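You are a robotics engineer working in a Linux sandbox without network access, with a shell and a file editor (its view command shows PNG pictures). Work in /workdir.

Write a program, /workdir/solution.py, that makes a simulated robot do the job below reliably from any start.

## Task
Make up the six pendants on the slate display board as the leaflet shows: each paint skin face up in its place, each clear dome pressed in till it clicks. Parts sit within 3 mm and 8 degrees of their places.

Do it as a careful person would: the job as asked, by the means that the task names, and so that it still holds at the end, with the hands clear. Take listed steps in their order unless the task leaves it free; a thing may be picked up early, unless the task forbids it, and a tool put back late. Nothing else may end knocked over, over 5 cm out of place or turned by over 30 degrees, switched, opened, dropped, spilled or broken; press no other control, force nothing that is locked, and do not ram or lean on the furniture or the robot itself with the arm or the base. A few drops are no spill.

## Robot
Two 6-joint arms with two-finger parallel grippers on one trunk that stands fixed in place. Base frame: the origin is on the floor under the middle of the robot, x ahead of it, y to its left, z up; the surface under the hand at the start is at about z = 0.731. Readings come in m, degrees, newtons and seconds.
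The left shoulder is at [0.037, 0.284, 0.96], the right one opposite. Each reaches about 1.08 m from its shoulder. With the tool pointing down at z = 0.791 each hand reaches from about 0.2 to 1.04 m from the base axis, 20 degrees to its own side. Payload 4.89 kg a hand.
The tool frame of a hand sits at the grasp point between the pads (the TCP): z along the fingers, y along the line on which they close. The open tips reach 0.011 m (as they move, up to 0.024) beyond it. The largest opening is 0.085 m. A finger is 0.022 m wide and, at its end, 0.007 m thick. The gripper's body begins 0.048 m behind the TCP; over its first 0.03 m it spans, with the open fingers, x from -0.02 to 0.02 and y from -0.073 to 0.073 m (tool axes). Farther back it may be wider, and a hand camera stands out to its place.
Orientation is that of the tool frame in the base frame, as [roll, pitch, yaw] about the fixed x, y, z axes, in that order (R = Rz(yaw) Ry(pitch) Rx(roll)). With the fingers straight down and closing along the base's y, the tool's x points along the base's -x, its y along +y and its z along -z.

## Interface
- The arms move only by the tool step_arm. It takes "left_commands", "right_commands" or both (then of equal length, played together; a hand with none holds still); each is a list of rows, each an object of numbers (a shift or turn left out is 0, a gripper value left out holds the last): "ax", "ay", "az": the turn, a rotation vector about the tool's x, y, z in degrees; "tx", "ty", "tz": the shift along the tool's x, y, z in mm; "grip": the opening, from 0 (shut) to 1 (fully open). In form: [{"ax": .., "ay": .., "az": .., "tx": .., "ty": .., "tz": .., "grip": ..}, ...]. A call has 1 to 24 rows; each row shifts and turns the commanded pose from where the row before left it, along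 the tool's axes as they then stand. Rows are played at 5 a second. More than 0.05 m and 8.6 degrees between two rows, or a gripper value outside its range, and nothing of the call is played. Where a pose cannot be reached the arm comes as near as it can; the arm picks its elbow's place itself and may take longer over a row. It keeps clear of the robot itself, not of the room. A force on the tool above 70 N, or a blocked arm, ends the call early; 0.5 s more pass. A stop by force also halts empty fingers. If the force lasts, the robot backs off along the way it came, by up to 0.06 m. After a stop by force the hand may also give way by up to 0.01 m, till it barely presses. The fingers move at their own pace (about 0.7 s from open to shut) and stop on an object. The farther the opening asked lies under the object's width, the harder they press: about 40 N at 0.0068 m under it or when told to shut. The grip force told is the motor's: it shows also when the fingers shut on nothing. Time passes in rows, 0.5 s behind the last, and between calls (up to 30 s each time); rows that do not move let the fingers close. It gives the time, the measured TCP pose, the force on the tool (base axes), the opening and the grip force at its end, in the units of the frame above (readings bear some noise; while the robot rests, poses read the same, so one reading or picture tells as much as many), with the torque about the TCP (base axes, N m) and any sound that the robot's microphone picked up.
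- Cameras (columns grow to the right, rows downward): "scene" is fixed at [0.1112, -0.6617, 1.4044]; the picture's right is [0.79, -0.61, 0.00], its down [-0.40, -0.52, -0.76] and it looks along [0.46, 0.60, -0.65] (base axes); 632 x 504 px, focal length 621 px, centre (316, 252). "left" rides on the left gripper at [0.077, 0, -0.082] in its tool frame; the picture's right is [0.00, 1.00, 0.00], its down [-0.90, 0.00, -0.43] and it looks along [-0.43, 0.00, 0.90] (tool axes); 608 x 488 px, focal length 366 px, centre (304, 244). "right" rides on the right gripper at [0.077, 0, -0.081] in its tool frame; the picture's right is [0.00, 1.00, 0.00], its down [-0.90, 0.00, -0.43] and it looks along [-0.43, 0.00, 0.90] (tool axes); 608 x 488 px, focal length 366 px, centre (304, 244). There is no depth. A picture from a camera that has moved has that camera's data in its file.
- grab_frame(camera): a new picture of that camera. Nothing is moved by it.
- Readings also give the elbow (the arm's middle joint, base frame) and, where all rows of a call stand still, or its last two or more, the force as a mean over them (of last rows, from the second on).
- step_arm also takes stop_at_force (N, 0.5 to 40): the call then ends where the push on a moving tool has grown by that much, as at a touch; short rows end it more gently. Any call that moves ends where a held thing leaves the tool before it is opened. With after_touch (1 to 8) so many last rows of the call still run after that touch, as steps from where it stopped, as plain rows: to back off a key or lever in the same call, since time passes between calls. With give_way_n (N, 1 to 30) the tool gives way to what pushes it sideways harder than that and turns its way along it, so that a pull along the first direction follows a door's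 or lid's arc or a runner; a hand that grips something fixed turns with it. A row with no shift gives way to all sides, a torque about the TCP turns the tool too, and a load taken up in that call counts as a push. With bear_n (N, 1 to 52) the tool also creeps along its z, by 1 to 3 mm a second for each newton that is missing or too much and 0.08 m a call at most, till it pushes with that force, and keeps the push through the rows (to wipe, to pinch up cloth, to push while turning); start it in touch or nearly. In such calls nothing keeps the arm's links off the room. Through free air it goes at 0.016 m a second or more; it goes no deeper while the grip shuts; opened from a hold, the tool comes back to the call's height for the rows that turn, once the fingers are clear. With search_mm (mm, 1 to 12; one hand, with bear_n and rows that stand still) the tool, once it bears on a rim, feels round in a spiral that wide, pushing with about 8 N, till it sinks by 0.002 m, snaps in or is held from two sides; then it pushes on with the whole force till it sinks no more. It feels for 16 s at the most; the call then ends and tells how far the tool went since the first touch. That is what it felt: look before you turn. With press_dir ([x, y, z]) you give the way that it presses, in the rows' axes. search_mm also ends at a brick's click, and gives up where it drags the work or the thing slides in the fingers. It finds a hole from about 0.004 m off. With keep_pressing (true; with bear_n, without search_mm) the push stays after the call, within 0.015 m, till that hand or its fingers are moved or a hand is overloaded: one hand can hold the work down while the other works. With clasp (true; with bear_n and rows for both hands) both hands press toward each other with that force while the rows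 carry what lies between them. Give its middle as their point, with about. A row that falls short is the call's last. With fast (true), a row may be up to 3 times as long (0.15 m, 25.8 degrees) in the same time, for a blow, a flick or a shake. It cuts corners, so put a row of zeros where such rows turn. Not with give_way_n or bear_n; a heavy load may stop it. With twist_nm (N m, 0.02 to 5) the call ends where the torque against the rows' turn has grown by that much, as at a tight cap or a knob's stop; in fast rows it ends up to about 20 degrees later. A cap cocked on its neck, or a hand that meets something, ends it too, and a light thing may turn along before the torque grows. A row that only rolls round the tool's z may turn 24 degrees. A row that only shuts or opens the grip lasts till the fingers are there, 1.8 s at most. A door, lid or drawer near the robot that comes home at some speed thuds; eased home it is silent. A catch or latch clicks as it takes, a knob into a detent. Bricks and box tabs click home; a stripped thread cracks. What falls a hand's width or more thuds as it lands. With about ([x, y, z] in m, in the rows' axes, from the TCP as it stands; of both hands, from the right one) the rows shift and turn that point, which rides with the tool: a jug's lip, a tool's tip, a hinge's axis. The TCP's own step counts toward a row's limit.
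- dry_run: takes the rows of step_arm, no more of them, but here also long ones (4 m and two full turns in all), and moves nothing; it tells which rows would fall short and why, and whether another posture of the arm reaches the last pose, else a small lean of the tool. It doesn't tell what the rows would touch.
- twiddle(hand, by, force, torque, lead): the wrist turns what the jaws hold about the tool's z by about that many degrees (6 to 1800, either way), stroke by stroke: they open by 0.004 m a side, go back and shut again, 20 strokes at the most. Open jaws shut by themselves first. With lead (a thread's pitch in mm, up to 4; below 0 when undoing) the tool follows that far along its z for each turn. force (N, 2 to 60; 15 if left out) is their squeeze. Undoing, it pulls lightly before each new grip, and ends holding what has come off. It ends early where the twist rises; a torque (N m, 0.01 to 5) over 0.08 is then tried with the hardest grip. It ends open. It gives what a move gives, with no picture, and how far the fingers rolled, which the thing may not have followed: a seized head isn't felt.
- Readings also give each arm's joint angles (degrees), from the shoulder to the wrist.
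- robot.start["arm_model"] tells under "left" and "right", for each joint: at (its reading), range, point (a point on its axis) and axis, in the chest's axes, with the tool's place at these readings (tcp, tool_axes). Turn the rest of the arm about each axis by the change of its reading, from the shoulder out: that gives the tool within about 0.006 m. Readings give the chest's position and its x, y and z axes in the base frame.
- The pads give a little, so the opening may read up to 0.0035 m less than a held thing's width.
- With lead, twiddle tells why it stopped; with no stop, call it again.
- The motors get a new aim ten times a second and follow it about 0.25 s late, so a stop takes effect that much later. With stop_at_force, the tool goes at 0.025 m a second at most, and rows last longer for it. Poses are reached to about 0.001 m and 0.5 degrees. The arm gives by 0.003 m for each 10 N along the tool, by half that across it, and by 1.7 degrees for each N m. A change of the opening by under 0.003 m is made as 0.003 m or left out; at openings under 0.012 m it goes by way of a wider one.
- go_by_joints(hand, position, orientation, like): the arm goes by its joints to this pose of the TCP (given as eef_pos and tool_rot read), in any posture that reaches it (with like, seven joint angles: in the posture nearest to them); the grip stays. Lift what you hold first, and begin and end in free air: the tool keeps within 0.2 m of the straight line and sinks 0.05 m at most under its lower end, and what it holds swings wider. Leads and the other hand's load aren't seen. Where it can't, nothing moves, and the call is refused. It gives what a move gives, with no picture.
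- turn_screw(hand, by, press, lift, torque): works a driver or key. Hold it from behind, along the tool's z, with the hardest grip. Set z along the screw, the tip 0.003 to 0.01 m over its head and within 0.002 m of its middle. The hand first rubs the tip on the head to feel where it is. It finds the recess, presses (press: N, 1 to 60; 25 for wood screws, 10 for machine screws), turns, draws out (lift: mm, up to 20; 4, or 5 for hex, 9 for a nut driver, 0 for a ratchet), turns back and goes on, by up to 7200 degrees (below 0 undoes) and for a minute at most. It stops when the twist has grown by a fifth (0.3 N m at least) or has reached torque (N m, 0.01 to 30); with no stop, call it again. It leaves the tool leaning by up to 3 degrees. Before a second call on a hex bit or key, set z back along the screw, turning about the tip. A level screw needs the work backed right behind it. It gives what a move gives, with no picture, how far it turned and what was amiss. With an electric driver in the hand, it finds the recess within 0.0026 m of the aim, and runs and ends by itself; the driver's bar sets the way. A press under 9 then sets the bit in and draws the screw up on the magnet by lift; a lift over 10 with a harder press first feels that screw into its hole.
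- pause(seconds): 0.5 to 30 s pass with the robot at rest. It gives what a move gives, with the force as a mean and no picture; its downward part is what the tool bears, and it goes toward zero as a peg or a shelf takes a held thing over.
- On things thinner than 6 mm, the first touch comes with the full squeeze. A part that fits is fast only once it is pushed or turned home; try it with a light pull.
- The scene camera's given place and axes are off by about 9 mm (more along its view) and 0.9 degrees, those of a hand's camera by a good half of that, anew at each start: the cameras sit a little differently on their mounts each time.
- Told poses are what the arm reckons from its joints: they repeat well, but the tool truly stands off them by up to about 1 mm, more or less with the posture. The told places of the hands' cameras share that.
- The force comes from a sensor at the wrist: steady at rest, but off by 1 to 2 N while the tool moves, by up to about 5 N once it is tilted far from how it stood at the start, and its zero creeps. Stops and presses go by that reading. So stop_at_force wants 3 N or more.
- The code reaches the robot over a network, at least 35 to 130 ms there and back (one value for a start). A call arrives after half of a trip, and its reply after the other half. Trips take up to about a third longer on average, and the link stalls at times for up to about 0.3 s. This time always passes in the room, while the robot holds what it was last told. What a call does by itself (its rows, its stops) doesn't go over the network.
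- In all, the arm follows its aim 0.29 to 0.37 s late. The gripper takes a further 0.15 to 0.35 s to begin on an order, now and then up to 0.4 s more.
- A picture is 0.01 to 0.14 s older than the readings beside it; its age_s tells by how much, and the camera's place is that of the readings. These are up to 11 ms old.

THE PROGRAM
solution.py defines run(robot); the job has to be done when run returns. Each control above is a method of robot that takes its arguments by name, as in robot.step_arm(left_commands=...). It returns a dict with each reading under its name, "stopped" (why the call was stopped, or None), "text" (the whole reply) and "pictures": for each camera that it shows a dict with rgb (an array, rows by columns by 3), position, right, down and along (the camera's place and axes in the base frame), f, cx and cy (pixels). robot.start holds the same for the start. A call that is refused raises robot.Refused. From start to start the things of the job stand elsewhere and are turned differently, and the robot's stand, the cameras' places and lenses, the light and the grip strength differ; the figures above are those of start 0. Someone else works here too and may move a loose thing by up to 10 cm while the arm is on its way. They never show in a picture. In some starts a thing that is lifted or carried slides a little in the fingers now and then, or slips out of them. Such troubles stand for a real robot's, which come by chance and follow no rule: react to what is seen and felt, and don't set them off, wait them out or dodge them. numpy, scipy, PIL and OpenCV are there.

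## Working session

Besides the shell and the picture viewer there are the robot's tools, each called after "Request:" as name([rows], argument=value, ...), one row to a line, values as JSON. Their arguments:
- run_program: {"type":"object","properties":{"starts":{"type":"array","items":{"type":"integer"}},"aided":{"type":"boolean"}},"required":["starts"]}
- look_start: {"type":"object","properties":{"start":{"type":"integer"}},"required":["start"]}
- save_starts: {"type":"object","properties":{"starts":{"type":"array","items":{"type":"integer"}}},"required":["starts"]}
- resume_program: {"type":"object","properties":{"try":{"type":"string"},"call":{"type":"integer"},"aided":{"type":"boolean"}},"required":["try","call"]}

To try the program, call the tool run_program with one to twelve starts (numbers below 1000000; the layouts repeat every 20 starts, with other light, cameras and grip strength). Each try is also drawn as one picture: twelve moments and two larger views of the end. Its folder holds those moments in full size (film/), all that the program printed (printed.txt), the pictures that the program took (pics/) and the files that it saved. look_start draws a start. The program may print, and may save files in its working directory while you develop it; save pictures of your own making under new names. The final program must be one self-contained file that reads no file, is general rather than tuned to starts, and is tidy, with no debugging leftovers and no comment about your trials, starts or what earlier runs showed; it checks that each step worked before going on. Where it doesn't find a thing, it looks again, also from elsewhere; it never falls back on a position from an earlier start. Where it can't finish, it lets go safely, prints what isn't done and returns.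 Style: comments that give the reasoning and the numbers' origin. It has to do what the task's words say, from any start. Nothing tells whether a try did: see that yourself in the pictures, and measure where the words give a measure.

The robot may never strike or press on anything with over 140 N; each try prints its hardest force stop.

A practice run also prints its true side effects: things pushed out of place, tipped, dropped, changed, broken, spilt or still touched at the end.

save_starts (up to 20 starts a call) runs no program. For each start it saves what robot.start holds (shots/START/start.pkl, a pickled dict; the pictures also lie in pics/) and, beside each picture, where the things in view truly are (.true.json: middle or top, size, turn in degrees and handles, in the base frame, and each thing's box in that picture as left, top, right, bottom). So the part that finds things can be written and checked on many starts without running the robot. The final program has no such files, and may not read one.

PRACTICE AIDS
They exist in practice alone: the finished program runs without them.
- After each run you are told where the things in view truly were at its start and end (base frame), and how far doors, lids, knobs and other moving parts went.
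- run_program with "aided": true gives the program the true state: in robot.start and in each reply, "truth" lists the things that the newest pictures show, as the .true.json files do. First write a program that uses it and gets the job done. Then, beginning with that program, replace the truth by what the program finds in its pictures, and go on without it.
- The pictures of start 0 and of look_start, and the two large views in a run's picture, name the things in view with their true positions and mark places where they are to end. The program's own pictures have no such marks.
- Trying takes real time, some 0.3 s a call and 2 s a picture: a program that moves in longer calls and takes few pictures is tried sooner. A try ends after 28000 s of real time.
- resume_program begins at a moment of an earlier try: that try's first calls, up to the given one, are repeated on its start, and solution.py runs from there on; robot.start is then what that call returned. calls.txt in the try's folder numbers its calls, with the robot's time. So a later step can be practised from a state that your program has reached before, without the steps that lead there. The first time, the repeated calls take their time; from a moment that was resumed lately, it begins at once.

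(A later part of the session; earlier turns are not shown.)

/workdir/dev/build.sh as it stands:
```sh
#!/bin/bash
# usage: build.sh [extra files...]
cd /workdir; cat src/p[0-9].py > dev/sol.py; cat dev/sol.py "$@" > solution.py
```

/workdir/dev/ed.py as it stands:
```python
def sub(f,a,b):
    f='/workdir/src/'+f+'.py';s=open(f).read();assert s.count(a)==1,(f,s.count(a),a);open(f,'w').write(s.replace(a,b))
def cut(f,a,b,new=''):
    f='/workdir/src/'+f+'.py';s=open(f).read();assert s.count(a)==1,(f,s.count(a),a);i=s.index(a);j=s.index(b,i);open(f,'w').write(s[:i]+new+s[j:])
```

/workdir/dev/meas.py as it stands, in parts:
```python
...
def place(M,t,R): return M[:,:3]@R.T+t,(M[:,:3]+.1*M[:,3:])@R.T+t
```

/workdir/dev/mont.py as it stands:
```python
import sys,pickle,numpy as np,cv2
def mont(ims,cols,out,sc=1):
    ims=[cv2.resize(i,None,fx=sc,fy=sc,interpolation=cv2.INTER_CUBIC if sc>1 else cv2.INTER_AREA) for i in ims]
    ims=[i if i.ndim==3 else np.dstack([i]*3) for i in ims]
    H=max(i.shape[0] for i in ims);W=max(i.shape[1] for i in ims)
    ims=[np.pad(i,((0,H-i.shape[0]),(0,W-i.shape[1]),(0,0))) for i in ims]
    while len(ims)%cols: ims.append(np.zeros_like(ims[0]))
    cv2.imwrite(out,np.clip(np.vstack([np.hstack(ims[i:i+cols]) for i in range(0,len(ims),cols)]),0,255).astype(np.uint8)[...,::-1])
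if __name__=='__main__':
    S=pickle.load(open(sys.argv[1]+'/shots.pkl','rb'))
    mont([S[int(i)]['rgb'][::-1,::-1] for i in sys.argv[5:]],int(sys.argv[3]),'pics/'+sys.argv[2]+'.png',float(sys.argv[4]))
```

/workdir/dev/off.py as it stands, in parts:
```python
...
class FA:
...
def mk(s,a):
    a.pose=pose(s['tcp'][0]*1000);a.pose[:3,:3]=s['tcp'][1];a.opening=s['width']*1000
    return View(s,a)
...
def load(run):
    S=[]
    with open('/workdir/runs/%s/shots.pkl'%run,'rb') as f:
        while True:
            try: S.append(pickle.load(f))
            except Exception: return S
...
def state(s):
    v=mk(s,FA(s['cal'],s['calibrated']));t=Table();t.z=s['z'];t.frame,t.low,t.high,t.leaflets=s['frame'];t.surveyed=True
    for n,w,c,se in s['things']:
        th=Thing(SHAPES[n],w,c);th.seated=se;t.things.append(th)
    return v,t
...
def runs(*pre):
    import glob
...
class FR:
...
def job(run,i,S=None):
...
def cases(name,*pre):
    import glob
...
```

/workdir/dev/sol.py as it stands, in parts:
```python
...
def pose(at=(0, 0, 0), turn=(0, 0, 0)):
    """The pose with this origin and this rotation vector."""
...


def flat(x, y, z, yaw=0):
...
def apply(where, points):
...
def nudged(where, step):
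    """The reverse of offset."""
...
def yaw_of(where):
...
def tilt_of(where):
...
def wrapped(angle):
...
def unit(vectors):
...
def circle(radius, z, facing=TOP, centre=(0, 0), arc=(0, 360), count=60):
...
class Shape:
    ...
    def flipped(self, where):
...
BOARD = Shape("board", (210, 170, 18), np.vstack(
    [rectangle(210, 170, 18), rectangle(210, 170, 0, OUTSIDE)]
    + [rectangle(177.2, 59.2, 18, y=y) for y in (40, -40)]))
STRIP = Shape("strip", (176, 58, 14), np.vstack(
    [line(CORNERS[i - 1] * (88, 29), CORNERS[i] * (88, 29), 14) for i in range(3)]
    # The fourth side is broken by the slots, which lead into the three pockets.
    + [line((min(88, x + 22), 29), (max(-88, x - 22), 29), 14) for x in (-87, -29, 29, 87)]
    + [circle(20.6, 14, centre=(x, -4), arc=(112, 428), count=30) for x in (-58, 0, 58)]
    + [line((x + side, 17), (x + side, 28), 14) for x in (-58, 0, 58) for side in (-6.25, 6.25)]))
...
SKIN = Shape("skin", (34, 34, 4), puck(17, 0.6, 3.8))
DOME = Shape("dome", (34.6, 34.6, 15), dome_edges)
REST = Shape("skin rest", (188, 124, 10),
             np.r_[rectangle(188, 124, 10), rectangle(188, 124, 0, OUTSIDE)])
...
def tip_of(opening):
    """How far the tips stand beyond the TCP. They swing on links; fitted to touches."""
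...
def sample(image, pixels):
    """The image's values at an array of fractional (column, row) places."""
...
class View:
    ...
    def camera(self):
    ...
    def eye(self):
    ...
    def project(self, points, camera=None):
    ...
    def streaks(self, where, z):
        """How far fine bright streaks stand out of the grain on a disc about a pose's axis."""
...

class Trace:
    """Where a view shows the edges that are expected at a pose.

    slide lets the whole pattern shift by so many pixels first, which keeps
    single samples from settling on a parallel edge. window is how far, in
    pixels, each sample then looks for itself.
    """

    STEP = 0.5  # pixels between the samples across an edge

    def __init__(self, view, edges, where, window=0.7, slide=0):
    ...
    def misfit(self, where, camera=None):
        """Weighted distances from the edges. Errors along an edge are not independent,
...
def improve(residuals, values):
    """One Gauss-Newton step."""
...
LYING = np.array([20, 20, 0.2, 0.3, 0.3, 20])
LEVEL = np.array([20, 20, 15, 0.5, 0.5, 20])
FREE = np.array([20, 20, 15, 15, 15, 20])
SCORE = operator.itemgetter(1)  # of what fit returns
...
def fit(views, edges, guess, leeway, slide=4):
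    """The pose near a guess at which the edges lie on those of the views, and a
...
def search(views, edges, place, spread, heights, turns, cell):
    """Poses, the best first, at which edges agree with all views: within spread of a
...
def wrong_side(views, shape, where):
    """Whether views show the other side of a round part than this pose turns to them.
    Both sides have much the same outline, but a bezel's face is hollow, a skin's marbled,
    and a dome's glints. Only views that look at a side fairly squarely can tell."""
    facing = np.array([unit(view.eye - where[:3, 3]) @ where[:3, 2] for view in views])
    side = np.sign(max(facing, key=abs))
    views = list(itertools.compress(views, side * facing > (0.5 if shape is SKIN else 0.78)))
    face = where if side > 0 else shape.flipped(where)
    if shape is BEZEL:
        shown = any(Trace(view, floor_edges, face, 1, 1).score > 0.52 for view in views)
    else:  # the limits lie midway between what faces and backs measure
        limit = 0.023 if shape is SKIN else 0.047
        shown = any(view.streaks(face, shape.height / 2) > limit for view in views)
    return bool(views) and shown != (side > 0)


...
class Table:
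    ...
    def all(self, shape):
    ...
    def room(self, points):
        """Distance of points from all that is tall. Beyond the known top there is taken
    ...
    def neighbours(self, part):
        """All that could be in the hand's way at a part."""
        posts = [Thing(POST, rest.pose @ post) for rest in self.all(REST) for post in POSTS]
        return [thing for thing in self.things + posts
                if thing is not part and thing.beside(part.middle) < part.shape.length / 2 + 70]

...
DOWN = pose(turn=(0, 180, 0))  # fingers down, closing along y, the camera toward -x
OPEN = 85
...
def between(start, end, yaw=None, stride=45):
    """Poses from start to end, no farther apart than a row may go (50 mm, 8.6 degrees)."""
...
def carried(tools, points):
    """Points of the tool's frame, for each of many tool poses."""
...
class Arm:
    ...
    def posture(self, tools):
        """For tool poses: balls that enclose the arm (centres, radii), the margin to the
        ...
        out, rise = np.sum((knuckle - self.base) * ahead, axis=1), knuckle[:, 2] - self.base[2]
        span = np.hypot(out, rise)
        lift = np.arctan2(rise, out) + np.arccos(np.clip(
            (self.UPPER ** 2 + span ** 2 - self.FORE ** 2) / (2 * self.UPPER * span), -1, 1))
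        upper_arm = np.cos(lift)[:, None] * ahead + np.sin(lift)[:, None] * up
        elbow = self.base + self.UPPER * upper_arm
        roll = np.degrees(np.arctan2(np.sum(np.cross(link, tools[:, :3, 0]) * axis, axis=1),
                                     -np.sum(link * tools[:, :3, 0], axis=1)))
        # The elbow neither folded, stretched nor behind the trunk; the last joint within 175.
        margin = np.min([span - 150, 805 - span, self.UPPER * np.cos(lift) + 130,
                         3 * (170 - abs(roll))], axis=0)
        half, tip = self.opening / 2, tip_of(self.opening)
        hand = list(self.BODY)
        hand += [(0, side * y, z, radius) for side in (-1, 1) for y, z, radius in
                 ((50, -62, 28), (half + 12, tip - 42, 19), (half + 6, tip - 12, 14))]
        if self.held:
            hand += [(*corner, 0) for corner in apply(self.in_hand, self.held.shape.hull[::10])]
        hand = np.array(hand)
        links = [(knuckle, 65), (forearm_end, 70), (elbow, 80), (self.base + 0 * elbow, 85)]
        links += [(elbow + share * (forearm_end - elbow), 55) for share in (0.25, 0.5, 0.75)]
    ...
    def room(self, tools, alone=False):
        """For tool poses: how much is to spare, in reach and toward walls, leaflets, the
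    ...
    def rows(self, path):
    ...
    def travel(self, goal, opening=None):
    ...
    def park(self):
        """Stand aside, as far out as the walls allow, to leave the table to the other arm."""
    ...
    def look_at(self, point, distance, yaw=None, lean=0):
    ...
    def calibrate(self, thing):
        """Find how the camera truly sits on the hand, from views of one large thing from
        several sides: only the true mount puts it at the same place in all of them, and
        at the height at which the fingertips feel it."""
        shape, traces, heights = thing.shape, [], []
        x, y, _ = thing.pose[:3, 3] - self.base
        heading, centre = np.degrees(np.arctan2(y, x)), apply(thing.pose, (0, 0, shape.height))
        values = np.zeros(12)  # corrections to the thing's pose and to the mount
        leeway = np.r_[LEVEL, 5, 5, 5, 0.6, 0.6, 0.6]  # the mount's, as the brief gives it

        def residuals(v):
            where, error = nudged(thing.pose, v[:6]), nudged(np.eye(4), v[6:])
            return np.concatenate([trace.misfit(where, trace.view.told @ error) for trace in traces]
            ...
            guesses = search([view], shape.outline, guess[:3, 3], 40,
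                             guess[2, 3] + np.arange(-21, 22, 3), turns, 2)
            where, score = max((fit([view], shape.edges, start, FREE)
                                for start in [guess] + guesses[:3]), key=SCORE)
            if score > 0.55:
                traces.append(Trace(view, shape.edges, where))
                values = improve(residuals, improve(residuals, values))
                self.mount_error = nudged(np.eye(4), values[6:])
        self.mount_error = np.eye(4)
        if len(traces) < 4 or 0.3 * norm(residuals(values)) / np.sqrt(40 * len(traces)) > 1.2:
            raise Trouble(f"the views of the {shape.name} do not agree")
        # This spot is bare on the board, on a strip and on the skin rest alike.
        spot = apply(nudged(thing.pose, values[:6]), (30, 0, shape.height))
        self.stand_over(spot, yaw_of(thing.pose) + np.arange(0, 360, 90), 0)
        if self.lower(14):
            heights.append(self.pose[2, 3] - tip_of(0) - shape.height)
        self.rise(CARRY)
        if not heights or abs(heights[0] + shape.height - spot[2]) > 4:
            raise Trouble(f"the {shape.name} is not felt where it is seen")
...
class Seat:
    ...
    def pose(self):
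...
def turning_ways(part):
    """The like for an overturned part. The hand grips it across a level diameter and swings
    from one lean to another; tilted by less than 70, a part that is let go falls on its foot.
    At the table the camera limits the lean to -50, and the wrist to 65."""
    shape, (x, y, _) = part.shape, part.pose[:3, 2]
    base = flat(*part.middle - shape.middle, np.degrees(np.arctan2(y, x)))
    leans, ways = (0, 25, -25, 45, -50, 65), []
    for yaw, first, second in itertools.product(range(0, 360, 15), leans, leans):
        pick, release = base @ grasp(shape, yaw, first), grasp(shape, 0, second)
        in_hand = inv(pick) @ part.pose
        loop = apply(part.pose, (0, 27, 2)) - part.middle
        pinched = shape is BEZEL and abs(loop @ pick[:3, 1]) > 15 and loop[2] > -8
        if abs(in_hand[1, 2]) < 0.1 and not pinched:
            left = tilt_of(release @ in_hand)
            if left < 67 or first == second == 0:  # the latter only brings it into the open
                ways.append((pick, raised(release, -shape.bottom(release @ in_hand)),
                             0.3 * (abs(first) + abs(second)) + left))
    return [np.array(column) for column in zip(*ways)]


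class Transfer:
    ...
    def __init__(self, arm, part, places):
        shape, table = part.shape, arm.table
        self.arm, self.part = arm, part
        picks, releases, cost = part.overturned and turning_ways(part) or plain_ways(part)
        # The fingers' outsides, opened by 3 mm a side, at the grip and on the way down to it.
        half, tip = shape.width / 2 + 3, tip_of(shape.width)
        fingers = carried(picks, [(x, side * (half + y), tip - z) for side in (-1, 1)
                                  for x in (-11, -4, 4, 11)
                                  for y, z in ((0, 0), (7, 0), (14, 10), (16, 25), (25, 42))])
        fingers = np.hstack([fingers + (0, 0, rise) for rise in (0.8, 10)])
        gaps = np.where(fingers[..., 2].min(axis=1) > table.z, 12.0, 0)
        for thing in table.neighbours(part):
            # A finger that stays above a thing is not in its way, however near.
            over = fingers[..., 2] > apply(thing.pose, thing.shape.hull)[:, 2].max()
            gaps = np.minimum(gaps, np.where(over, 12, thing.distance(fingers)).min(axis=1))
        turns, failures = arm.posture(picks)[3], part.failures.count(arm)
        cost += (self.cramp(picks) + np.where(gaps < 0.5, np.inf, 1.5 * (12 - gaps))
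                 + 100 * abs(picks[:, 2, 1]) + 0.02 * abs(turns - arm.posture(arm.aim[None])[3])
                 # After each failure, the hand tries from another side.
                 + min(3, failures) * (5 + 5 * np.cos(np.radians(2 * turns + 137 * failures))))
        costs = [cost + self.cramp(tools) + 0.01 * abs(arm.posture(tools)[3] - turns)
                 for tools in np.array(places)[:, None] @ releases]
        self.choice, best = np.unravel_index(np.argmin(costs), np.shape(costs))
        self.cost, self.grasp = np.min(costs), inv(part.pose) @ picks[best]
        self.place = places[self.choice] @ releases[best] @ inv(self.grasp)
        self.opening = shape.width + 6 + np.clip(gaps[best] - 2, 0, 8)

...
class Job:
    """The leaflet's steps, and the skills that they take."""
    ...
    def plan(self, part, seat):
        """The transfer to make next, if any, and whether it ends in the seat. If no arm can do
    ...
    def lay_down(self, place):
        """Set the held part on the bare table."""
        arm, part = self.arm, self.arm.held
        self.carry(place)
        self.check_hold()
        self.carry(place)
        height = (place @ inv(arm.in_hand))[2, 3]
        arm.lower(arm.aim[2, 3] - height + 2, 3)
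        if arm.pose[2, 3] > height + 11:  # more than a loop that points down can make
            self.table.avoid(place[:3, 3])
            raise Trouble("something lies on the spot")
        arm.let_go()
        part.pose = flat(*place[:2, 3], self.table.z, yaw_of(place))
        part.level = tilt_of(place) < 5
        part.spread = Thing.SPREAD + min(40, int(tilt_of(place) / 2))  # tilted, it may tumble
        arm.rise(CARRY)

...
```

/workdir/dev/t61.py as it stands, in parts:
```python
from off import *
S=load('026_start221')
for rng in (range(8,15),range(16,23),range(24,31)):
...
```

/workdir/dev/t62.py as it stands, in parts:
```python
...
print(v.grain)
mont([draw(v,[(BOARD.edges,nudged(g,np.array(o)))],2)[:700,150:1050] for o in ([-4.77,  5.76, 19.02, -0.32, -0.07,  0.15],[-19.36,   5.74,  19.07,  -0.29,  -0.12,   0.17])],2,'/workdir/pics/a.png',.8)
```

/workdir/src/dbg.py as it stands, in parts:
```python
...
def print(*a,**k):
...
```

```bash
cd /workdir/dev; mkdir -p cals; cat > mkcal.py <<'EOF'
from off import *
import os
for r in runs(*sys.argv[1:]):
    if os.path.exists('cals/'+r) or not os.path.exists('/workdir/runs/%s/shots.pkl'%r): continue
    S=[]
    with open('/workdir/runs/%s/shots.pkl'%r,'rb') as f:
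        for i in range(50):
            try: S.append(pickle.load(f))
            except Exception: break
    out=[]
    for k,g in itertools.groupby(S,key=lambda s:(s['why'].endswith('calibrate'),s['hand'])):
        if k[0]: out.append(list(g))
    pickle.dump(out,open('cals/'+r,'wb'))
EOF
python mkcal.py 020 021 023 025 026; ls cals | wc -l
cat > t63.py <<'EOF'
from off import *
import glob
for f in sorted(glob.glob('cals/*'))[int(sys.argv[1])::2]:
  for G in pickle.load(open(f,'rb')):
    a=FA();v,t=state(G[0]);aim=v.eye+300*(v.camera[:3,:3]@pose(turn=(13,0,0))[:3,2])
    thing=min([x for x in t.things if x.shape in(BOARD,STRIP,REST)],key=lambda x:norm(np.cross(x.middle-v.eye,unit(aim-v.eye))));shape=thing.shape;traces=[];values=np.zeros(12);leeway = np.r_[LEVEL, 5, 5, 5, 0.6, 0.6, 0.6]
    def residuals(v):
        where, error = nudged(thing.pose, v[:6]), nudged(np.eye(4), v[6:])
        return np.concatenate([trace.misfit(where, trace.view.told @ error) for trace in traces]+ [v / leeway])
    SC=[]
    for s in G:
        view=mk(s,a);guess = nudged(thing.pose, values[:6])
        turns = [flat(0, 0, 0, yaw_of(guess) + yaw) for yaw in (-1.5, 0, 1.5)]
        guesses = search([view], shape.outline, guess[:3, 3], 40,guess[2, 3] + np.arange(-27, 28, 3), turns, 2)
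        F=[fit([view], shape.edges,fit([view], shape.edges, start, FREE,8)[0], FREE) for start in [guess] + guesses[:3]];where,score=max(F,key=SCORE);SC.append(score)
        if score > 0.55:
            traces.append(Trace(view, shape.edges, where));values = improve(residuals, improve(residuals, values));a.mount_error = nudged(np.eye(4), values[6:])
    print(f[5:],G[0]['hand'][0],shape.name,np.array(SC),np.array([0.3*norm(t.misfit(nudged(thing.pose,values[:6])))/40**.5 for t in traces]),flush=True)
EOF
python t63.py 0 > o0.txt & python t63.py 1 > o1.txt; wait; sort o0.txt o1.txt | sed 's/0\././g; s/_start//' | awk '{print}' | tail -70
```

```text
17
020207 r strip [.97 .96 .95 .97 .96 .97 .97] [.13 .2  .14 .16 .18 .18 .16]
021207 l board [.88 .77 .94 .89 .9  .91 .9 ] [.27 1.99 .37 .3  .29 .47 .58]
021207 r strip [.97 .96 .96 .97 .96 .97 .96] [.15 .2  .19 .24 .19 .25 .22]
023207 l board [.87 .93 .95 .89 .91 .9  .9 ] [.2  .25 .22 .27 .23 .23 .23]
023207 r strip [.97 .96 .96 .97 .96 .97 .97] [.14 .22 .19 .16 .15 .24 .23]
023212 l board [.92 .74 .96 .91 .93 .93 .92] [.17 1.06 .27 .24 .25 .18 .34]
023212 r skin rest [.88 .86 .76 .95 .77 .97 .82] [.5  .4  .58 .62 .64 .56 .47]
025203 l strip [.96 .93 .92 .94 .94 .94 .93] [.2  .44 .29 .26 .47 .37 .39]
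025203 r strip [.97 .97 .97 .95 .97 .97 .98] [.15 .17 .23 .24 .4  .15 .26]
025205 l board [.86 .77 .93 .87 .89 .91 .92] [.23 2.09 .36 .32 .35 .54 .8 ]
025205 r board [.83 .92 .88 .87 .88 .88 .95] [.26 .46 .27 .25 .25 .34 .17]
025206 l strip [.97 .97 .97 .97 .97 .96 .96] [.15 .29 .17 .19 .21 .26 .21]
025206 r strip [.97 .98 .97 .97 .96 .97 .97] [.18 .22 .39 .22 .3  .31 .26]
025208 l board [.87 .78 .95 .88 .87 .93 .88] [.36 2.22 .51 .41 .28 .39 .83]
025208 r strip [.96 .96 .95 .97 .97 .96 .96] [.23 .35 .62 .25 .25 .46 .42]
025209 l strip [.96 .92 .93 .95 .94 .94 .93] [.23 .28 .27 .24 .29 .29 .34]
025209 r strip [.96 .94 .93 .95 .94 .95 .93] [.24 .35 .35 .2  .23 .24 .4 ]
025212 l board [.91 .74 .96 .9  .93 .93 .92] [.23 1.02 .35 .25 .17 .25 .38]
025212 r strip [.95 .94 .94 .92 .95 .95 .94] [.17 .27 .23 .21 .22 .27 .28]
025214 l board [.91 .93 .95 .96 .94 .96 .94] [.29 .2  .22 .17 .16 .19 .27]
025214 r skin rest [.86 .86 .82 .79 .76 .75 .87] [.52 .48 .4  .66 .72 .83 .41]
025216 l board [.84 .88 .91 .88 .87 .89 .88] [.28 .21 .23 .24 .26 .28 .3 ]
025216 r skin rest [.87 .84 .64 .72 .93 .77 .83] [.6  .9  2.69 1.53 .89 .94 .48]
025217 l strip [.96 .92 .93 .94 .94 .95 .92] [.22 .42 .35 .33 .32 .29 .31]
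025217 r strip [.95 .93 .93 .95 .94 .94 .93] [.19 .23 .26 .26 .23 .22 .28]
025218 l board [.92 .75 .97 .91 .92 .95 .93] [.35 2.28 .47 .55 .35 .46 .62]
025218 r strip [.97 .96 .96 .97 .97 .97 .97] [.14 .2  .18 .19 .18 .17 .19]
025219 l board [.88 .92 .93 .84 .87 .9  .86] [.23 .18 .17 .19 .22 .22 .26]
025219 r board [.9  .95 .91 .94 .93 .91 .97] [.28 .16 .28 .24 .18 .2  .18]
025220 l board [.91 .93 .96 .87 .92 .93 .93] [.18 .23 .15 .2  .27 .26 .25]
025220 r board [.79 .87 .87 .88 .89 .88 .9 ] [.24 .23 .32 .26 .22 .25 .23]
026221 l board [.87 .76 .92 .82 .83 .89 .82] [.3  1.66 .52 .39 .26 .27 .52]
026221 r board [.79 .84 .78 .55 .42 .42 .63] [.99 5.68 4.75 2.29]
026221 r board [.9  .93 .92 .94 .91 .9  .96] [.18 .24 .18 .34 .29 .41 .35]
026221 r strip [.98 .97 .98 .96 .97 .97 .98] [.13 .27 .15 .22 .14 .36 .35]
```

```bash
cd /workdir/dev; cat > t63.py <<'EOF'
from off import *
import glob
for f in sorted(glob.glob('cals/*'))[int(sys.argv[1])::2]:
  for G in pickle.load(open(f,'rb')):
    a=FA();v,t=state(G[0]);aim=v.eye+300*(v.camera[:3,:3]@pose(turn=(13,0,0))[:3,2]);t0=time.time()
    thing=min([x for x in t.things if x.shape in(BOARD,STRIP,REST)],key=lambda x:norm(np.cross(x.middle-v.eye,unit(aim-v.eye))));shape=thing.shape;traces={};values=np.zeros(12);leeway = np.r_[LEVEL, 5, 5, 5, 0.6, 0.6, 0.6]
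    def residuals(v):
        where, error = nudged(thing.pose, v[:6]), nudged(np.eye(4), v[6:])
        return np.concatenate([trace.misfit(where, trace.view.told @ error) for trace in traces.values()]+ [v / leeway])
    SC=[]
    for view in 2*[mk(s,a) for s in G]:
        guess = nudged(thing.pose, values[:6])
        turns = [flat(0, 0, 0, yaw_of(guess) + yaw) for yaw in (-1.5, 0, 1.5)]
        guesses = search([view], shape.outline, guess[:3, 3], 40,guess[2, 3] + np.arange(-27, 28, 3), turns, 2)
        F=[fit([view], shape.edges,fit([view], shape.edges, start, FREE)[0], FREE,8) for start in [guess] + guesses[:3]];where,score=max(F,key=SCORE);SC.append(score)
        if score > 0.55:
            traces[view]=Trace(view, shape.edges, where);values = improve(residuals, improve(residuals, values));a.mount_error = nudged(np.eye(4), values[6:])
    print(f[5:],G[0]['hand'][0],shape.name,'%.2f'%min(SC[:7]),np.array(SC[7:]),np.array([0.3*norm(t.misfit(nudged(thing.pose,values[:6])))/40**.5 for t in traces.values()]),'%.2f %.0fs'%(0.3 * norm(residuals(values)) / np.sqrt(40 * len(traces)),time.time()-t0),flush=True)
EOF
python t63.py 0 > o0.txt & python t63.py 1 > o1.txt; wait; sort o0.txt o1.txt | sed 's/0\././g; s/_start//' | awk '{print}' | tail -70
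```

```text
020207 r strip .95 [.97 .96 .95 .97 .96 .97 .97] [.13 .21 .14 .16 .18 .18 .16] .17 5s
021207 l board .88 [.88 .93 .94 .89 .9  .91 .91] [.23 .19 .27 .25 .24 .24 .18] .23 8s
021207 r strip .96 [.97 .96 .96 .97 .96 .97 .96] [.15 .2  .19 .24 .19 .25 .22] .21 5s
023207 l board .88 [.88 .93 .95 .89 .91 .9  .9 ] [.2  .25 .23 .27 .23 .23 .22] .23 8s
023207 r strip .96 [.97 .96 .96 .97 .96 .97 .97] [.15 .22 .19 .16 .15 .24 .23] .20 5s
023212 l board .91 [.92 .95 .96 .91 .93 .93 .92] [.16 .2  .21 .22 .2  .23 .17] .20 8s
023212 r skin rest .76 [.88 .86 .75 .95 .76 .97 .82] [.5  .4  .6  .62 .65 .57 .48] .55 6s
025203 l strip .92 [.96 .93 .92 .94 .94 .94 .93] [.2  .44 .29 .26 .47 .37 .39] .36 5s
025203 r strip .95 [.97 .97 .97 .95 .97 .97 .98] [.15 .17 .23 .24 .4  .15 .26] .25 6s
025205 l board .86 [.86 .94 .93 .88 .89 .91 .92] [.25 .18 .21 .19 .21 .25 .18] .21 8s
025205 r board .83 [.83 .92 .88 .86 .88 .88 .95] [.26 .46 .27 .25 .25 .34 .16] .30 8s
025206 l strip .96 [.97 .97 .97 .97 .97 .96 .96] [.15 .29 .17 .19 .21 .26 .21] .22 5s
025206 r strip .96 [.97 .98 .97 .97 .96 .97 .97] [.18 .22 .39 .21 .3  .31 .26] .28 5s
025208 l board .72 [.87 .92 .95 .88 .87 .93 .89] [.31 .31 .25 .25 .23 .36 .33] .30 8s
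025208 r strip .95 [.96 .96 .95 .97 .97 .96 .96] [.23 .35 .62 .25 .25 .46 .42] .40 5s
025209 l strip .92 [.96 .92 .93 .95 .94 .94 .93] [.23 .27 .27 .24 .29 .29 .34] .28 6s
025209 r strip .93 [.96 .94 .93 .95 .94 .95 .93] [.25 .35 .35 .2  .23 .24 .4 ] .30 5s
025212 l board .90 [.91 .95 .96 .9  .93 .93 .92] [.23 .15 .27 .23 .19 .25 .27] .23 7s
025212 r strip .92 [.95 .94 .94 .92 .94 .95 .94] [.17 .27 .23 .21 .22 .26 .28] .24 5s
025214 l board .91 [.91 .93 .95 .96 .94 .96 .94] [.29 .2  .22 .17 .16 .18 .27] .22 7s
025214 r skin rest .74 [.86 .86 .77 .8  .76 .75 .87] [.51 .52 .58 .67 .77 .79 .4 ] .62 5s
025216 l board .84 [.84 .88 .91 .88 .87 .89 .89] [.28 .21 .22 .24 .26 .28 .3 ] .26 7s
025216 r skin rest .77 [.87 .84 .83 .73 .85 .77 .83] [.62 .6  .66 .83 .72 .76 .49] .68 5s
025217 l strip .92 [.96 .92 .93 .94 .94 .95 .92] [.22 .42 .35 .33 .32 .29 .31] .33 5s
025217 r strip .93 [.95 .93 .93 .95 .94 .94 .93] [.19 .23 .26 .26 .23 .22 .28] .24 5s
025218 l board .91 [.92 .93 .97 .91 .92 .95 .93] [.22 .25 .22 .34 .26 .19 .21] .25 7s
025218 r strip .96 [.97 .96 .96 .97 .97 .97 .97] [.14 .2  .18 .19 .18 .17 .19] .18 5s
025219 l board .84 [.88 .92 .93 .84 .87 .9  .86] [.23 .18 .17 .19 .22 .22 .27] .22 7s
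025219 r board .90 [.9  .95 .91 .94 .92 .91 .97] [.28 .16 .28 .24 .18 .2  .18] .23 7s
025220 l board .86 [.91 .93 .96 .86 .92 .93 .93] [.18 .23 .15 .2  .27 .26 .25] .23 7s
025220 r board .79 [.79 .87 .87 .88 .89 .88 .9 ] [.24 .23 .32 .26 .22 .25 .23] .25 7s
026221 l board .82 [.87 .91 .92 .82 .83 .89 .82] [.22 .22 .22 .31 .32 .22 .25] .26 6s
026221 r board .73 [.9  .92 .92 .94 .9  .9  .97] [.21 .22 .19 .17 .18 .24 .15] .20 7s
026221 r board .90 [.9  .93 .93 .94 .91 .9  .96] [.18 .24 .18 .34 .29 .41 .35] .30 7s
026221 r strip .96 [.98 .97 .98 .96 .97 .97 .98] [.13 .27 .15 .22 .14 .36 .35] .25 5s
```

```bash
cd /workdir/dev; cat > e91.py <<'EOF'
from ed import *
sub('p4','shape, traces, heights = thing.shape, [], []','shape, traces, heights = thing.shape, {}, []')
cut('p4','            return np.concatenate([trace.misfit(where, trace.view.told @ error)','        self.mount_error = np.eye(4)\n        if len(traces) < 4','''            misfits = [trace.misfit(where, view.told @ error) for view, trace in traces.items()]
            return np.concatenate(misfits + [v / leeway, (where[2, 3] - np.array(heights)) / 0.1])

        views = [self.look_at(centre, distance, heading + turn, lean) for turn, lean, distance in
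                 ((0, 0, 300), (0, 40, 200), (90, 40, 200), (90, 0, 200),
                  (0, -15, 200), (-90, 0, 200), (-90, 40, 200))]
        # One view alone may settle on a parallel edge; the second time round, the others guide it.
        for view in filter(None, 2 * views):
            guess = nudged(thing.pose, values[:6])
            turns = [flat(0, 0, 0, yaw_of(guess) + yaw) for yaw in (-1.5, 0, 1.5)]
            starts = [guess] + search([view], shape.outline, guess[:3, 3], 40,
                                      guess[2, 3] + np.arange(-27, 28, 3), turns, 2)[:3]
            starts = [fit([view], shape.edges, start, FREE)[0] for start in starts]
            where, score = max((fit([view], shape.edges, start, FREE, 8) for start in starts),
                               key=SCORE)
            if score > 0.55:
                traces[view] = Trace(view, shape.edges, where)
                values = improve(residuals, improve(residuals, values))
                self.mount_error = nudged(np.eye(4), values[6:])
''')
sub('p4','''        if len(traces) < 4 or 0.3 * norm(residuals(values)) / np.sqrt(40 * len(traces)) > 1.2:
''','''        # In Trace.misfit's units, this allows the edges one pixel of error on average.
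        if len(traces) < 4 or norm(residuals(values)) > np.sqrt(40 * len(traces)) / 0.3:
''')
EOF
python e91.py; ./build.sh; cat > t64.py <<'EOF'
from off import *
S=load('026_start221');ims=[]
for ii,p in (((261,262,263),(347,90)),((245,246,247),(469.9,-67.9)),((282,283,284),(360.8,104.5)),((313,314,315),(368.8,70.5)),((251,252,253),(393.8,305.4)),((286,287,288),(381.5,325.2))):
    w=flat(*p,737.3)
    for i in ii:
        v=state(S[i])[0];c=v.project(apply(w,DOME.middle)).astype(int);im=np.pad(v.rgb,((50,50),(50,50),(0,0)))[c[1]:c[1]+100,c[0]:c[0]+100]
        im=cv2.resize(im,(220,220),interpolation=cv2.INTER_CUBIC);cv2.putText(im,'%d %.3f %.2f'%(i,v.streaks(w,7.5),unit(v.eye-w[:3,3])[2]),(3,14),0,.5,(255,255,255),1);ims.append(im)
mont(ims,6,'/workdir/pics/a.png',1)
EOF
python t64.py
```

```text
(no output)
```

View /workdir/pics/a.png

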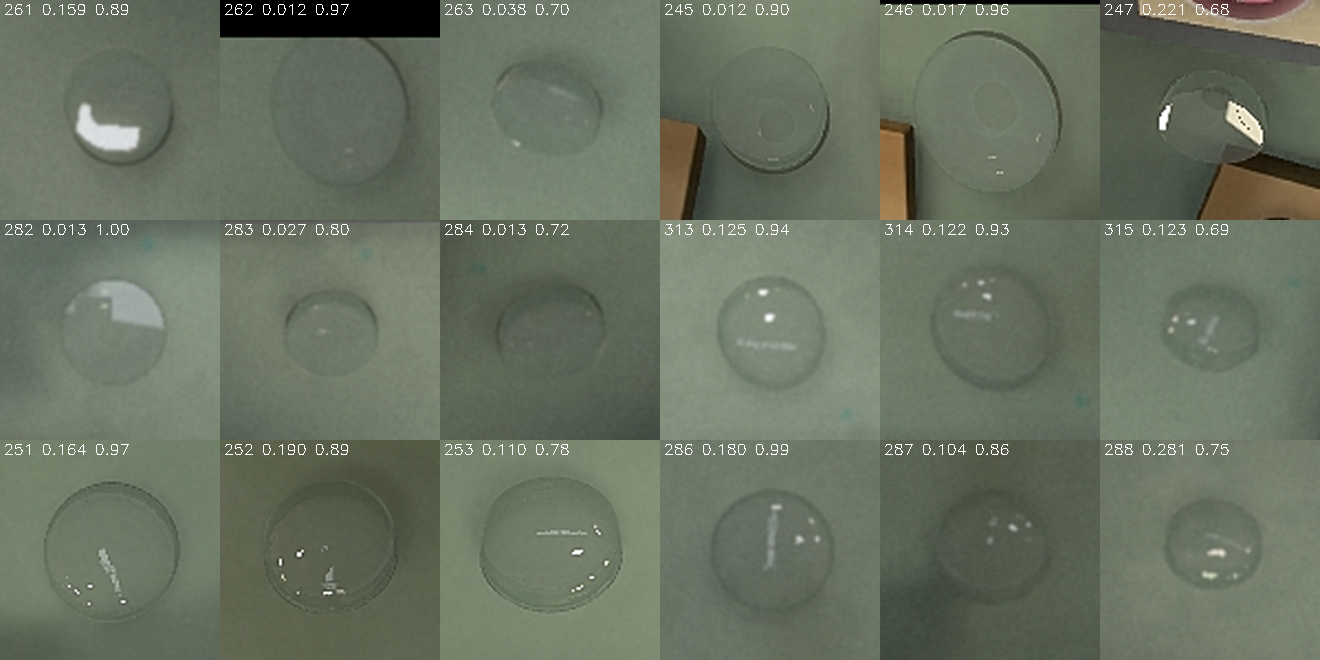

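```bash
cd /workdir/dev; cat > t65.py <<'EOF'
from off import *
def streaks(self, where, z):
    disc = np.vstack([circle(radius, z, count=8 * radius)[:, :3] for radius in range(1, 13)])
    kernel = cv2.getStructuringElement(cv2.MORPH_ELLIPSE, (7, 7));grey=self.logs.mean(axis=2)
    bright, dark = (cv2.morphologyEx(grey, kind, kernel) for kind in (cv2.MORPH_TOPHAT, cv2.MORPH_BLACKHAT))
    glare=cv2.dilate(grey-bright,kernel,iterations=4)
    bright[(bright>0.1)&(glare>grey-0.08)]=0
    px=self.project(apply(where, disc))
    return np.percentile(sample(bright,px), 97) - np.percentile(sample(dark,px), 80)
S=load('026_start221')
for ii,p in (((261,262,263),(347,90)),((245,246,247),(469.9,-67.9)),((282,283,284),(360.8,104.5))):
    print([ '%.3f'%streaks(state(S[i])[0],flat(*p,737.3),7.5) for i in ii])
del S
R=[]
for r,j,n,p,lv,a,b in cases('dome'):
    V=[state(a)[0],state(b)[0]];w=flat(*p[:3]);V=[v for v in V if unit(v.eye-w[:3,3])[2]>.78]
    if V: R.append((max(v.streaks(w,7.5) for v in V),max(streaks(v,w,7.5) for v in V),min(streaks(v,w,7.5) for v in V)))
R=np.array(R);np.set_printoptions(precision=3);print(len(R),np.sort(R,0)[:12].T,(R<.047).mean(0))
R=[]
for r,j,n,p,lv,a,b in cases('skin'):
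    V=[state(a)[0],state(b)[0]];w=flat(*p[:3]);V=[v for v in V if unit(v.eye-w[:3,3])[2]>.5]
    if V: R.append((max(v.streaks(w,2) for v in V),max(streaks(v,w,2) for v in V)))
R=np.array(R);print(len(R),np.sort(R,0)[:12].T)
EOF
cat > t66.py <<'EOF'
from off import *
R=[]
for r in runs('025','026'):
    with open('/workdir/runs/%s/shots.pkl'%r,'rb') as f:
        for i in itertools.count():
            try: s=pickle.load(f)
            except Exception: break
            if s['why'].endswith('pick/pick') and not s['held']:
                v,t=state(s);tip=apply(v.tool,(0,0,35));q=min(t.things,key=lambda x:norm(x.middle-tip))
                if q.shape is DOME:
                    a,b=[fit([v],DOME.edges,x,LYING,6)[1] for x in (q.pose,DOME.flipped(q.pose))];R.append((round(a-b,2),round(a,2),r[-3:],i,int(tilt_of(q.pose))))
for x in sorted(R)[:14]: print(*x)
print(len(R))
EOF
python t66.py > o0.txt & python t65.py; wait; cat o0.txt
```

```text
['0.028', '0.012', '0.038']
['0.012', '0.017', '0.220']
['0.010', '0.027', '0.013']
219 [[0.007 0.007 0.007 0.007 0.009 0.009 0.01  0.01  0.011 0.011 0.011 0.012]
 [0.007 0.007 0.007 0.007 0.008 0.009 0.01  0.01  0.011 0.011 0.011 0.012]
 [0.003 0.004 0.005 0.006 0.007 0.007 0.007 0.007 0.007 0.007 0.007 0.007]] [0.292 0.306 0.37 ]
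216 [[0.005 0.006 0.006 0.009 0.011 0.012 0.034 0.037 0.038 0.038 0.04  0.04 ]
 [0.005 0.006 0.006 0.009 0.011 0.012 0.02  0.03  0.032 0.037 0.038 0.038]]
-0.06 0.42 221 264 0
-0.01 0.41 203 148 0
0.01 0.74 209 141 0
0.05 0.49 214 144 16
0.1 0.88 208 164 0
0.11 0.81 220 148 0
0.14 0.74 209 151 0
0.15 0.65 216 133 0
0.15 0.93 221 330 0
0.18 0.47 221 280 0
0.18 0.91 208 169 0
0.19 0.59 221 238 0
0.21 0.91 219 154 0
0.23 0.45 217 192 11
99
```

```bash
cd /workdir/dev; cat > t67.py <<'EOF'
from off import *
import collections
C=collections.defaultdict(list);ims=[]
for r,j,n,p,lv,a,b in cases('dome'):
    V=[state(a)[0],state(b)[0]];w=flat(*p[:3]);V=[v for v in V if unit(v.eye-w[:3,3])[2]>.78]
    if V:
        m=max(v.streaks(w,7.5) for v in V);C[r].append('%d'%(m*1000)+('t%d'%p[4] if p[4]>30 else ''))
        if m<.047 and len(C[r])<3:
            v=V[0];c=v.project(apply(w,DOME.middle)).astype(int);im=np.pad(v.rgb,((50,50),(50,50),(0,0)))[c[1]:c[1]+100,c[0]:c[0]+100]
            im=cv2.resize(im,(200,200),interpolation=cv2.INTER_CUBIC);cv2.putText(im,'%s %d'%(r,j),(3,14),0,.5,(255,255,255),1);ims.append(im)
for r in C: print(r,*C[r])
if ims: mont(ims[:18],6,'/workdir/pics/a.png',1)
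EOF
python t67.py
```

```text
103 150 326 103 136 174 141 124 144 221
118 188
108 240 159 361 268 13 18 13 13 248 168 172 184 384 237 207 168
109 162 232 123 304 330 129 130 124 108 13 13 10 227 154 138
114 223 16 15 20 22 19 14 20 19 21 19 20 18 16 16 18 19 20 17 22 17 18 15 17 18 16 14 17 15 19 391 436
116 124 13 31 15 15 14 13 30 14 14 15 10 13 10 27 9 7 8 7 31 322 113 12 142 97 567 118
117 64t48 169 11 147 152 137 7 7 17 59 13 19 48 9 17 204 154 88 164
119 146 130 192 182 156 304 217 321
200 430 207 467 170 240 227
201 184 191 178 172 406 435 143 173
202 106 282 308 122 259 168
204 168 196 320 177 154 174
205 149 343 216
206 209 206 116 181 120 136 161 103 125 145 153 155 133 151 161 153
207 137 323 272 139 179 158 179t166 206 306 148t180 220 312 176t180 176 166t180
210 207 362 370 390 318 220 186 200
211 190 355 369 240 165 202
212 187 299 313 180 195
213 157 156 143 281 138 118 100
215 225 446 394 157 158 220
```

```bash
cd /workdir; cat src/x_probe.py; cat > src/x_dry.py <<'EOF'

def run(robot):
    j=Job(robot);t=j.table;t.surveyed=True;rnd=np.random.default_rng(1);out=[]
    for arm in (j.arm,j.arm.other):
        arm.other.park()
        arm.travel(flat(520,arm.side*100,950)@DOWN,OPEN);n=0
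        while n<220:
            lean=rnd.choice([65,65,-50,45,40,-30,25]);g=flat(rnd.uniform(250,750),arm.side*rnd.uniform(-300,450),800,rnd.uniform(0,360))@DOWN@pose(turn=(0,lean,0))
            if arm.room([g])[0]<2: continue
            yaws=arm.posture(np.array([arm.aim,g]))[3];rough=yaws[1]-yaws[0];path=between(arm.aim,g,rough+wrapped(yaw_of(g)-yaw_of(arm.aim)-rough))
            if arm.room(path).min()<0: continue
            path=path[::-1][::3][::-1];n+=1
            try: txt=robot.dry_run(**{arm.name+'_commands':arm.rows(path)})['text']
            except robot.Refused as e: txt='REF '+str(e)
            out.append((arm.name,lean,g,len(path),txt))
    pickle.dump(out,open('dry.pkl','wb'))
EOF
dev/build.sh src/dbg.py src/x_dry.py
```

```text
def run(robot):
    s=robot.start
    print({k:s[k] for k in s if 'joint' in k or 'eef' in k or 'elbow' in k})
    r=robot.dry_run(right_commands=[dict(tz=10)]*4);print(r['text'][:900])
    r=robot.step_arm(right_commands=[dict(tz=2)]*2);print(r['text'][:900])
```

Request:
run_program(starts=[221], aided=true)

```text
start 221: the program ran to its end; ended at 50 s after 444 calls; force stops 0; side effects: none; picture: runs/027_start221/film.png
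truly, at the start (base frame, m): slate display board middle [0.503, 0.082, 0.746], turned 98.0 degrees; display strip middle [0.297, 0.064, 0.744], turned -93.0 degrees; display strip middle [0.531, 0.325, 0.744], turned -87.0 degrees; pendant bezel middle [0.268, 0.233, 0.743], turned -43.0 degrees; red paint skin disc middle [0.568, -0.128, 0.758], turned -95.0 degrees; pendant bezel middle [0.443, 0.265, 0.743], turned 76.0 degrees; yellow paint skin disc middle [0.558, -0.251, 0.758], turned -95.0 degrees; pendant bezel middle [0.35, 0.217, 0.743], turned 58.0 degrees; green paint skin disc middle [0.506, -0.123, 0.758], turned -95.0 degrees; pendant bezel middle [0.447, 0.44, 0.743], turned 90.0 degrees; blue paint skin disc middle [0.497, -0.246, 0.758], turned -95.0 degrees; pendant bezel middle [0.297, 0.344, 0.743], turned -45.0 degrees; purple paint skin disc middle [0.501, -0.185, 0.758], turned -95.0 degrees; pendant bezel middle [0.66, 0.279, 0.743], turned 14.0 degrees; pink paint skin disc middle [0.563, -0.189, 0.758], turned -95.0 degrees; clear dome middle [0.362, 0.041, 0.745], turned -108.0 degrees
truly, at the end (base frame, m): slate display board middle [0.503, 0.082, 0.746], turned 98.0 degrees; display strip middle [0.297, 0.064, 0.744], turned -93.0 degrees; display strip middle [0.531, 0.325, 0.744], turned -87.0 degrees; pendant bezel middle [0.268, 0.233, 0.743], turned -43.0 degrees; red paint skin disc middle [0.568, -0.128, 0.758], turned -95.0 degrees; pendant bezel middle [0.443, 0.265, 0.743], turned 76.0 degrees; yellow paint skin disc middle [0.558, -0.251, 0.758], turned -95.0 degrees; pendant bezel middle [0.35, 0.217, 0.743], turned 58.0 degrees; green paint skin disc middle [0.506, -0.123, 0.758], turned -95.0 degrees; pendant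 bezel middle [0.447, 0.44, 0.743], turned 90.0 degrees; blue paint skin disc middle [0.497, -0.246, 0.758], turned -95.0 degrees; pendant bezel middle [0.297, 0.344, 0.743], turned -45.0 degrees; purple paint skin disc middle [0.501, -0.185, 0.758], turned -95.0 degrees; pendant bezel middle [0.66, 0.279, 0.743], turned 14.0 degrees; pink paint skin disc middle [0.563, -0.189, 0.758], turned -95.0 degrees; clear dome middle [0.362, 0.041, 0.745], turned -108.0 degrees
```

```bash
cd /workdir/dev; cat > t68.py <<'EOF'
from off import *
import re,collections
O=pickle.load(open('../runs/027_start221/dry.pkl','rb'));j=Job(FR(1));A={'left':j.arm,'right':j.arm.other}
C=collections.Counter(re.sub(r'[-\d.]+','',o[4])[:90] for o in O);print(C.most_common(6))
def feat(a,g):
    c=a.posture(g[None])[0][0];kn,fe,el=c[11],c[12],c[13];out=unit(fe-kn);wr=g[:3,3]-242*g[:3,2]
    return np.degrees(np.arccos(g[:3,2]@out)),np.degrees(np.arccos(unit(wr-kn)@unit(fe-el))),norm(c[4]-fe),min(norm(c[4]-c[k]) for k in(12,15,16,17)),min(norm(c[2]-c[k]) for k in(12,15,16,17))
bad=[o for o in O if 'short' in o[4] or 'REF' in o[4]];print(len(bad));print(bad and bad[0][4][:600])
for o in bad[:40]: print(o[0],o[1],o[2][:2,3],np.array(feat(A[o[0]],o[2])),o[3],re.findall(r'[Rr]ows? [\d, toand]+',o[4])[:2],o[4][-100:])
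G=np.array([feat(A[o[0]],o[2]) for o in O if not('short' in o[4] or 'REF' in o[4])]);print(np.sort(G,0)[:8].T,np.sort(G,0)[-8:].T)
for y in(-150,-135): print(np.array(feat(A['left'],flat(526,-66,798,y)@DOWN@pose(turn=(0,65,0)))))
EOF
python t68.py
```

```text
[('every row is in reach', 425), ("left hand would fall short: row  (row : the arm would meet the robot's body; short by  m a", 7), ("right hand would fall short: row  (row : the arm would meet the robot's body; short by  m ", 7), ("right hand would fall short: row ,  (row : the arm would meet the robot's body; short by  ", 1)]
15
left hand would fall short: row 3 (row 3: the arm would meet the robot's body; short by 0.011 m and 2.0 degrees; no clear posture reaches the last pose from here; it does with the tool turned by [-6.0, 11.0, -8.0] degrees about the base axes)
left -50 [ 295.86 -142.5 ] [ 44.83  90.21 179.23 179.23 137.74] 3 ['row 3 ', 'row 3'] last pose from here; it does with the tool turned by [-6.0, 11.0, -8.0] degrees about the base axes)
left 65 [332.5  -66.77] [ 26.54  92.92 132.12 132.12 117.92] 10 ['row 10 ', 'row 10'] e last pose from here; it does with the tool turned by [6.0, 1.0, 14.0] degrees about the base axes)
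left 65 [ 508.9  -203.56] [ 32.53  92.27 158.23 158.23 123.74] 10 ['row 10 ', 'row 10'] e robot's body; short by 0.037 m and 20.0 degrees; another posture of the arm reaches the last pose)
left 65 [368.46 300.83] [ 25.14 106.46 114.48 114.48 116.67] 8 ['row 8 ', 'row 8'] e last pose from here; it does with the tool turned by [4.0, 5.0, 14.0] degrees about the base axes)
left -50 [ 285.62 -182.85] [ 47.25  93.31 177.12 177.12 140.72] 3 ['row 3 ', 'row 3'] last pose from here; it does with the tool turned by [-5.0, 12.0, -8.0] degrees about the base axes)
left 65 [316.81 304.5 ] [ 27.12 146.89 136.16  85.05 110.43] 9 ['row 9 ', 'row 9'] ast pose from here; it does with the tool turned by [-5.0, -4.0, -14.0] degrees about the base axes)
left 65 [ 407.69 -144.16] [ 39.33 119.15 175.2  175.2  131.2 ] 11 ['row 11 ', 'row 11'] last pose from here; it does with the tool turned by [-1.0, -15.0, 0.0] degrees about the base axes)
right 65 [ 423.86 -133.24] [142.91 170.6  330.58 298.38 228.92] 8 ['row 8 ', 'row 8'] e last pose from here; it does with the tool turned by [4.0, 5.0, 14.0] degrees about the base axes)
right 65 [578.84 132.04] [ 36.19 101.83 167.97 167.97 127.67] 10 ['row 9, 10 ', 'row 9'] he robot's body; short by 0.004 m and 3.0 degrees; another posture of the arm reaches the last pose)
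right 65 [429.    30.13] [ 37.16 125.86 170.29 169.53 128.74] 10 ['row 10 ', 'row 10']  last pose from here; it does with the tool turned by [6.0, -1.0, 14.0] degrees about the base axes)
right 65 [292.    24.29] [ 25.15  64.75  98.08  98.08 116.68] 10 ['row 10 ', 'row 10'] last pose from here; it does with the tool turned by [-6.0, 2.0, -14.0] degrees about the base axes)
right 65 [ 581.76 -211.07] [ 25.54  82.15 122.06 122.06 117.02] 8 ['row 8 ', 'row 8']  last pose from here; it does with the tool turned by [4.0, -5.0, 14.0] degrees about the base axes)
right 65 [276.22  -9.33] [ 25.04  73.29 102.24 102.24 116.59] 10 ['row 10 ', 'row 10'] ast pose from here; it does with the tool turned by [-1.0, 11.0, -10.0] degrees about the base axes)
right 65 [ 447.21 -214.13] [140.26 174.77 329.34 284.03 219.77] 9 ['row 9 ', 'row 9'] he robot's body; short by 0.02 m and 15.0 degrees; another posture of the arm reaches the last pose)
right 65 [ 367.45 -431.96] [ 27.63 142.82 139.16  95.09 117.18] 8 ['row 8 ', 'row 8']  last pose from here; it does with the tool turned by [3.0, -6.0, 14.0] degrees about the base axes)
[[ 25.23  28.23  33.66  33.98  35.56  36.33  39.48  39.59]
 [  0.71   0.84   0.98   0.99   1.28   1.79   1.93   1.95]
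 [ 63.87  64.11  65.94  70.61  73.91  74.95  74.98  82.14]
 [ 63.87  64.11  65.94  70.61  73.91  74.95  74.98  82.14]
 [116.76 119.48 124.93 125.27 126.97 127.82 131.39 131.51]] [[153.58 153.61 154.41 154.48 154.86 154.94 154.98 155.  ]
 [130.09 131.8  132.76 133.66 137.05 140.05 143.54 157.64]
 [323.82 323.83 325.16 325.44 330.46 330.85 330.97 331.1 ]
 [323.82 323.82 323.83 325.16 325.44 330.46 330.85 331.1 ]
 [250.68 250.69 251.03 251.06 251.21 251.24 251.26 251.27]]
[ 25.81  72.73 125.48 125.48 117.27]
[ 26.25  30.04  82.5   82.5  117.66]
```

```bash
cd /workdir/dev; cat > e92.py <<'EOF'
from ed import *
sub('p4','''        # The elbow neither folded, stretched nor behind the trunk; the last joint within 175.
        margin = np.min([span - 150, 805 - span, self.UPPER * np.cos(lift) + 130,
                         3 * (170 - abs(roll))], axis=0)
''','''        # The elbow neither folded, stretched nor behind the trunk; the last joint within 175;
        # and the wrist's other joints not bent so far that the gripper meets the forearm.
        margin = np.min([span - 150, 805 - span, self.UPPER * np.cos(lift) + 130,
                         3 * (170 - abs(roll)), 1000 * (0.67 - np.sum(axis * outward, axis=1)),
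                         1000 * (0.94 - np.sum(link * unit(elbow - forearm_end), axis=1))], axis=0)
''')
cut('p2','    def streaks(self, where, z):','\n\nclass Trace','''    def streaks(self, where, z, mirroring=False):
        """How far fine bright streaks stand out of the grain on a disc about a pose's axis."""
        disc = np.vstack([circle(radius, z, count=8 * radius)[:, :3] for radius in range(1, 13)])
        pixels, grey = self.project(apply(where, disc)), self.logs.mean(axis=2)
        kernel = cv2.getStructuringElement(cv2.MORPH_ELLIPSE, (7, 7))
        bright = cv2.morphologyEx(grey, cv2.MORPH_TOPHAT, kernel)
        dark = cv2.morphologyEx(grey, cv2.MORPH_BLACKHAT, kernel)
        if mirroring:  # a flat face shows a lamp as a broad patch, whose ragged rim is no streak
            patch = cv2.dilate(grey - bright, kernel, iterations=4)
            bright[(bright > 0.1) & (patch > grey - 0.08)] = 0
        return np.percentile(sample(bright, pixels), 97) - np.percentile(sample(dark, pixels), 80)
''')
sub('p3','view.streaks(face, shape.height / 2) > limit','view.streaks(face, shape.height / 2, shape is DOME) > limit')
sub('p3','part.shape.length / 2 + 70]','part.shape.length / 2 + 100]')
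sub('p5','''        # The fingers' outsides, opened by 3 mm a side, at the grip and on the way down to it.
        half, tip = shape.width / 2 + 3, tip_of(shape.width)
        fingers = carried(picks, [(x, side * (half + y), tip - z) for side in (-1, 1)
                                  for x in (-11, -4, 4, 11)
                                  for y, z in ((0, 0), (7, 0), (14, 10), (16, 25), (25, 42))])
        fingers = np.hstack([fingers + (0, 0, rise) for rise in (0.8, 10)])
''','''        # The outsides of the fingers, opened by 3 mm a side, and of the gripper's body,
        # at the grip and on the way down to it.
        half, tip = shape.width / 2 + 3, tip_of(shape.width)
        outside = [(x, side * (half + y), tip - z) for side in (-1, 1) for x in (-11, -4, 4, 11)
                   for y, z in ((0, 0), (7, 0), (14, 10), (16, 25), (25, 42))]
        outside += itertools.product((-22, 22), range(-72, 73, 18), (-35, -48, -62))
        fingers = np.hstack([carried(picks, outside) + (0, 0, rise) for rise in (0.8, 10)])
''')
sub('p5','''    leans, ways = (0, 25, -25, 45, -50, 65), []
''','''    # If leaning keeps failing where the part lies, that is first taken elsewhere.
    leans, ways = (0,) if len(part.failures) % 4 == 3 else (0, 25, -25, 45, -50, 65), []
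''')
sub('p5','''        part.level = tilt_of(place) < 5
''','''        part.level, part.failures = tilt_of(place) < 5, part.failures[:2]
''')
EOF
python e92.py; ./build.sh; python lint.py; cat > t69.py <<'EOF'
from off import *
S=load('026_start221');j=job('026_start221',149,S);part=[t for t in j.table.all(SKIN) if t.colour=='yellow'][0];seat=[s for s in j.seats if s.colour=='yellow'][0]
for n in (1,2,3):
    part.failures=[j.arm]*n;t0=time.time();t,f=j.plan(part,seat);g=part.pose@t.grasp;print(t.arm.name,t.cost,g[:3,3],yaw_of(g),tilt_of(g),t.place[:3,3],tilt_of(t.place),time.time()-t0)
EOF
python t69.py
```

```text
undefined set() unused set()
left 187.41211219758128 [539.53 -58.64 760.61] 75.00143395273962 180.0 [384.07 313.91 741.26] 180.0 18.020798683166504
left 185.55554217159238 [539.53 -58.64 760.61] 120.00143395273962 180.0 [384.07 313.91 741.26] 180.0 18.141968250274658
left 181.9465770279661 [539.53 -58.64 760.61] 75.00143395273962 180.0 [384.07 313.91 741.26] 180.0 8.6368408203125
```

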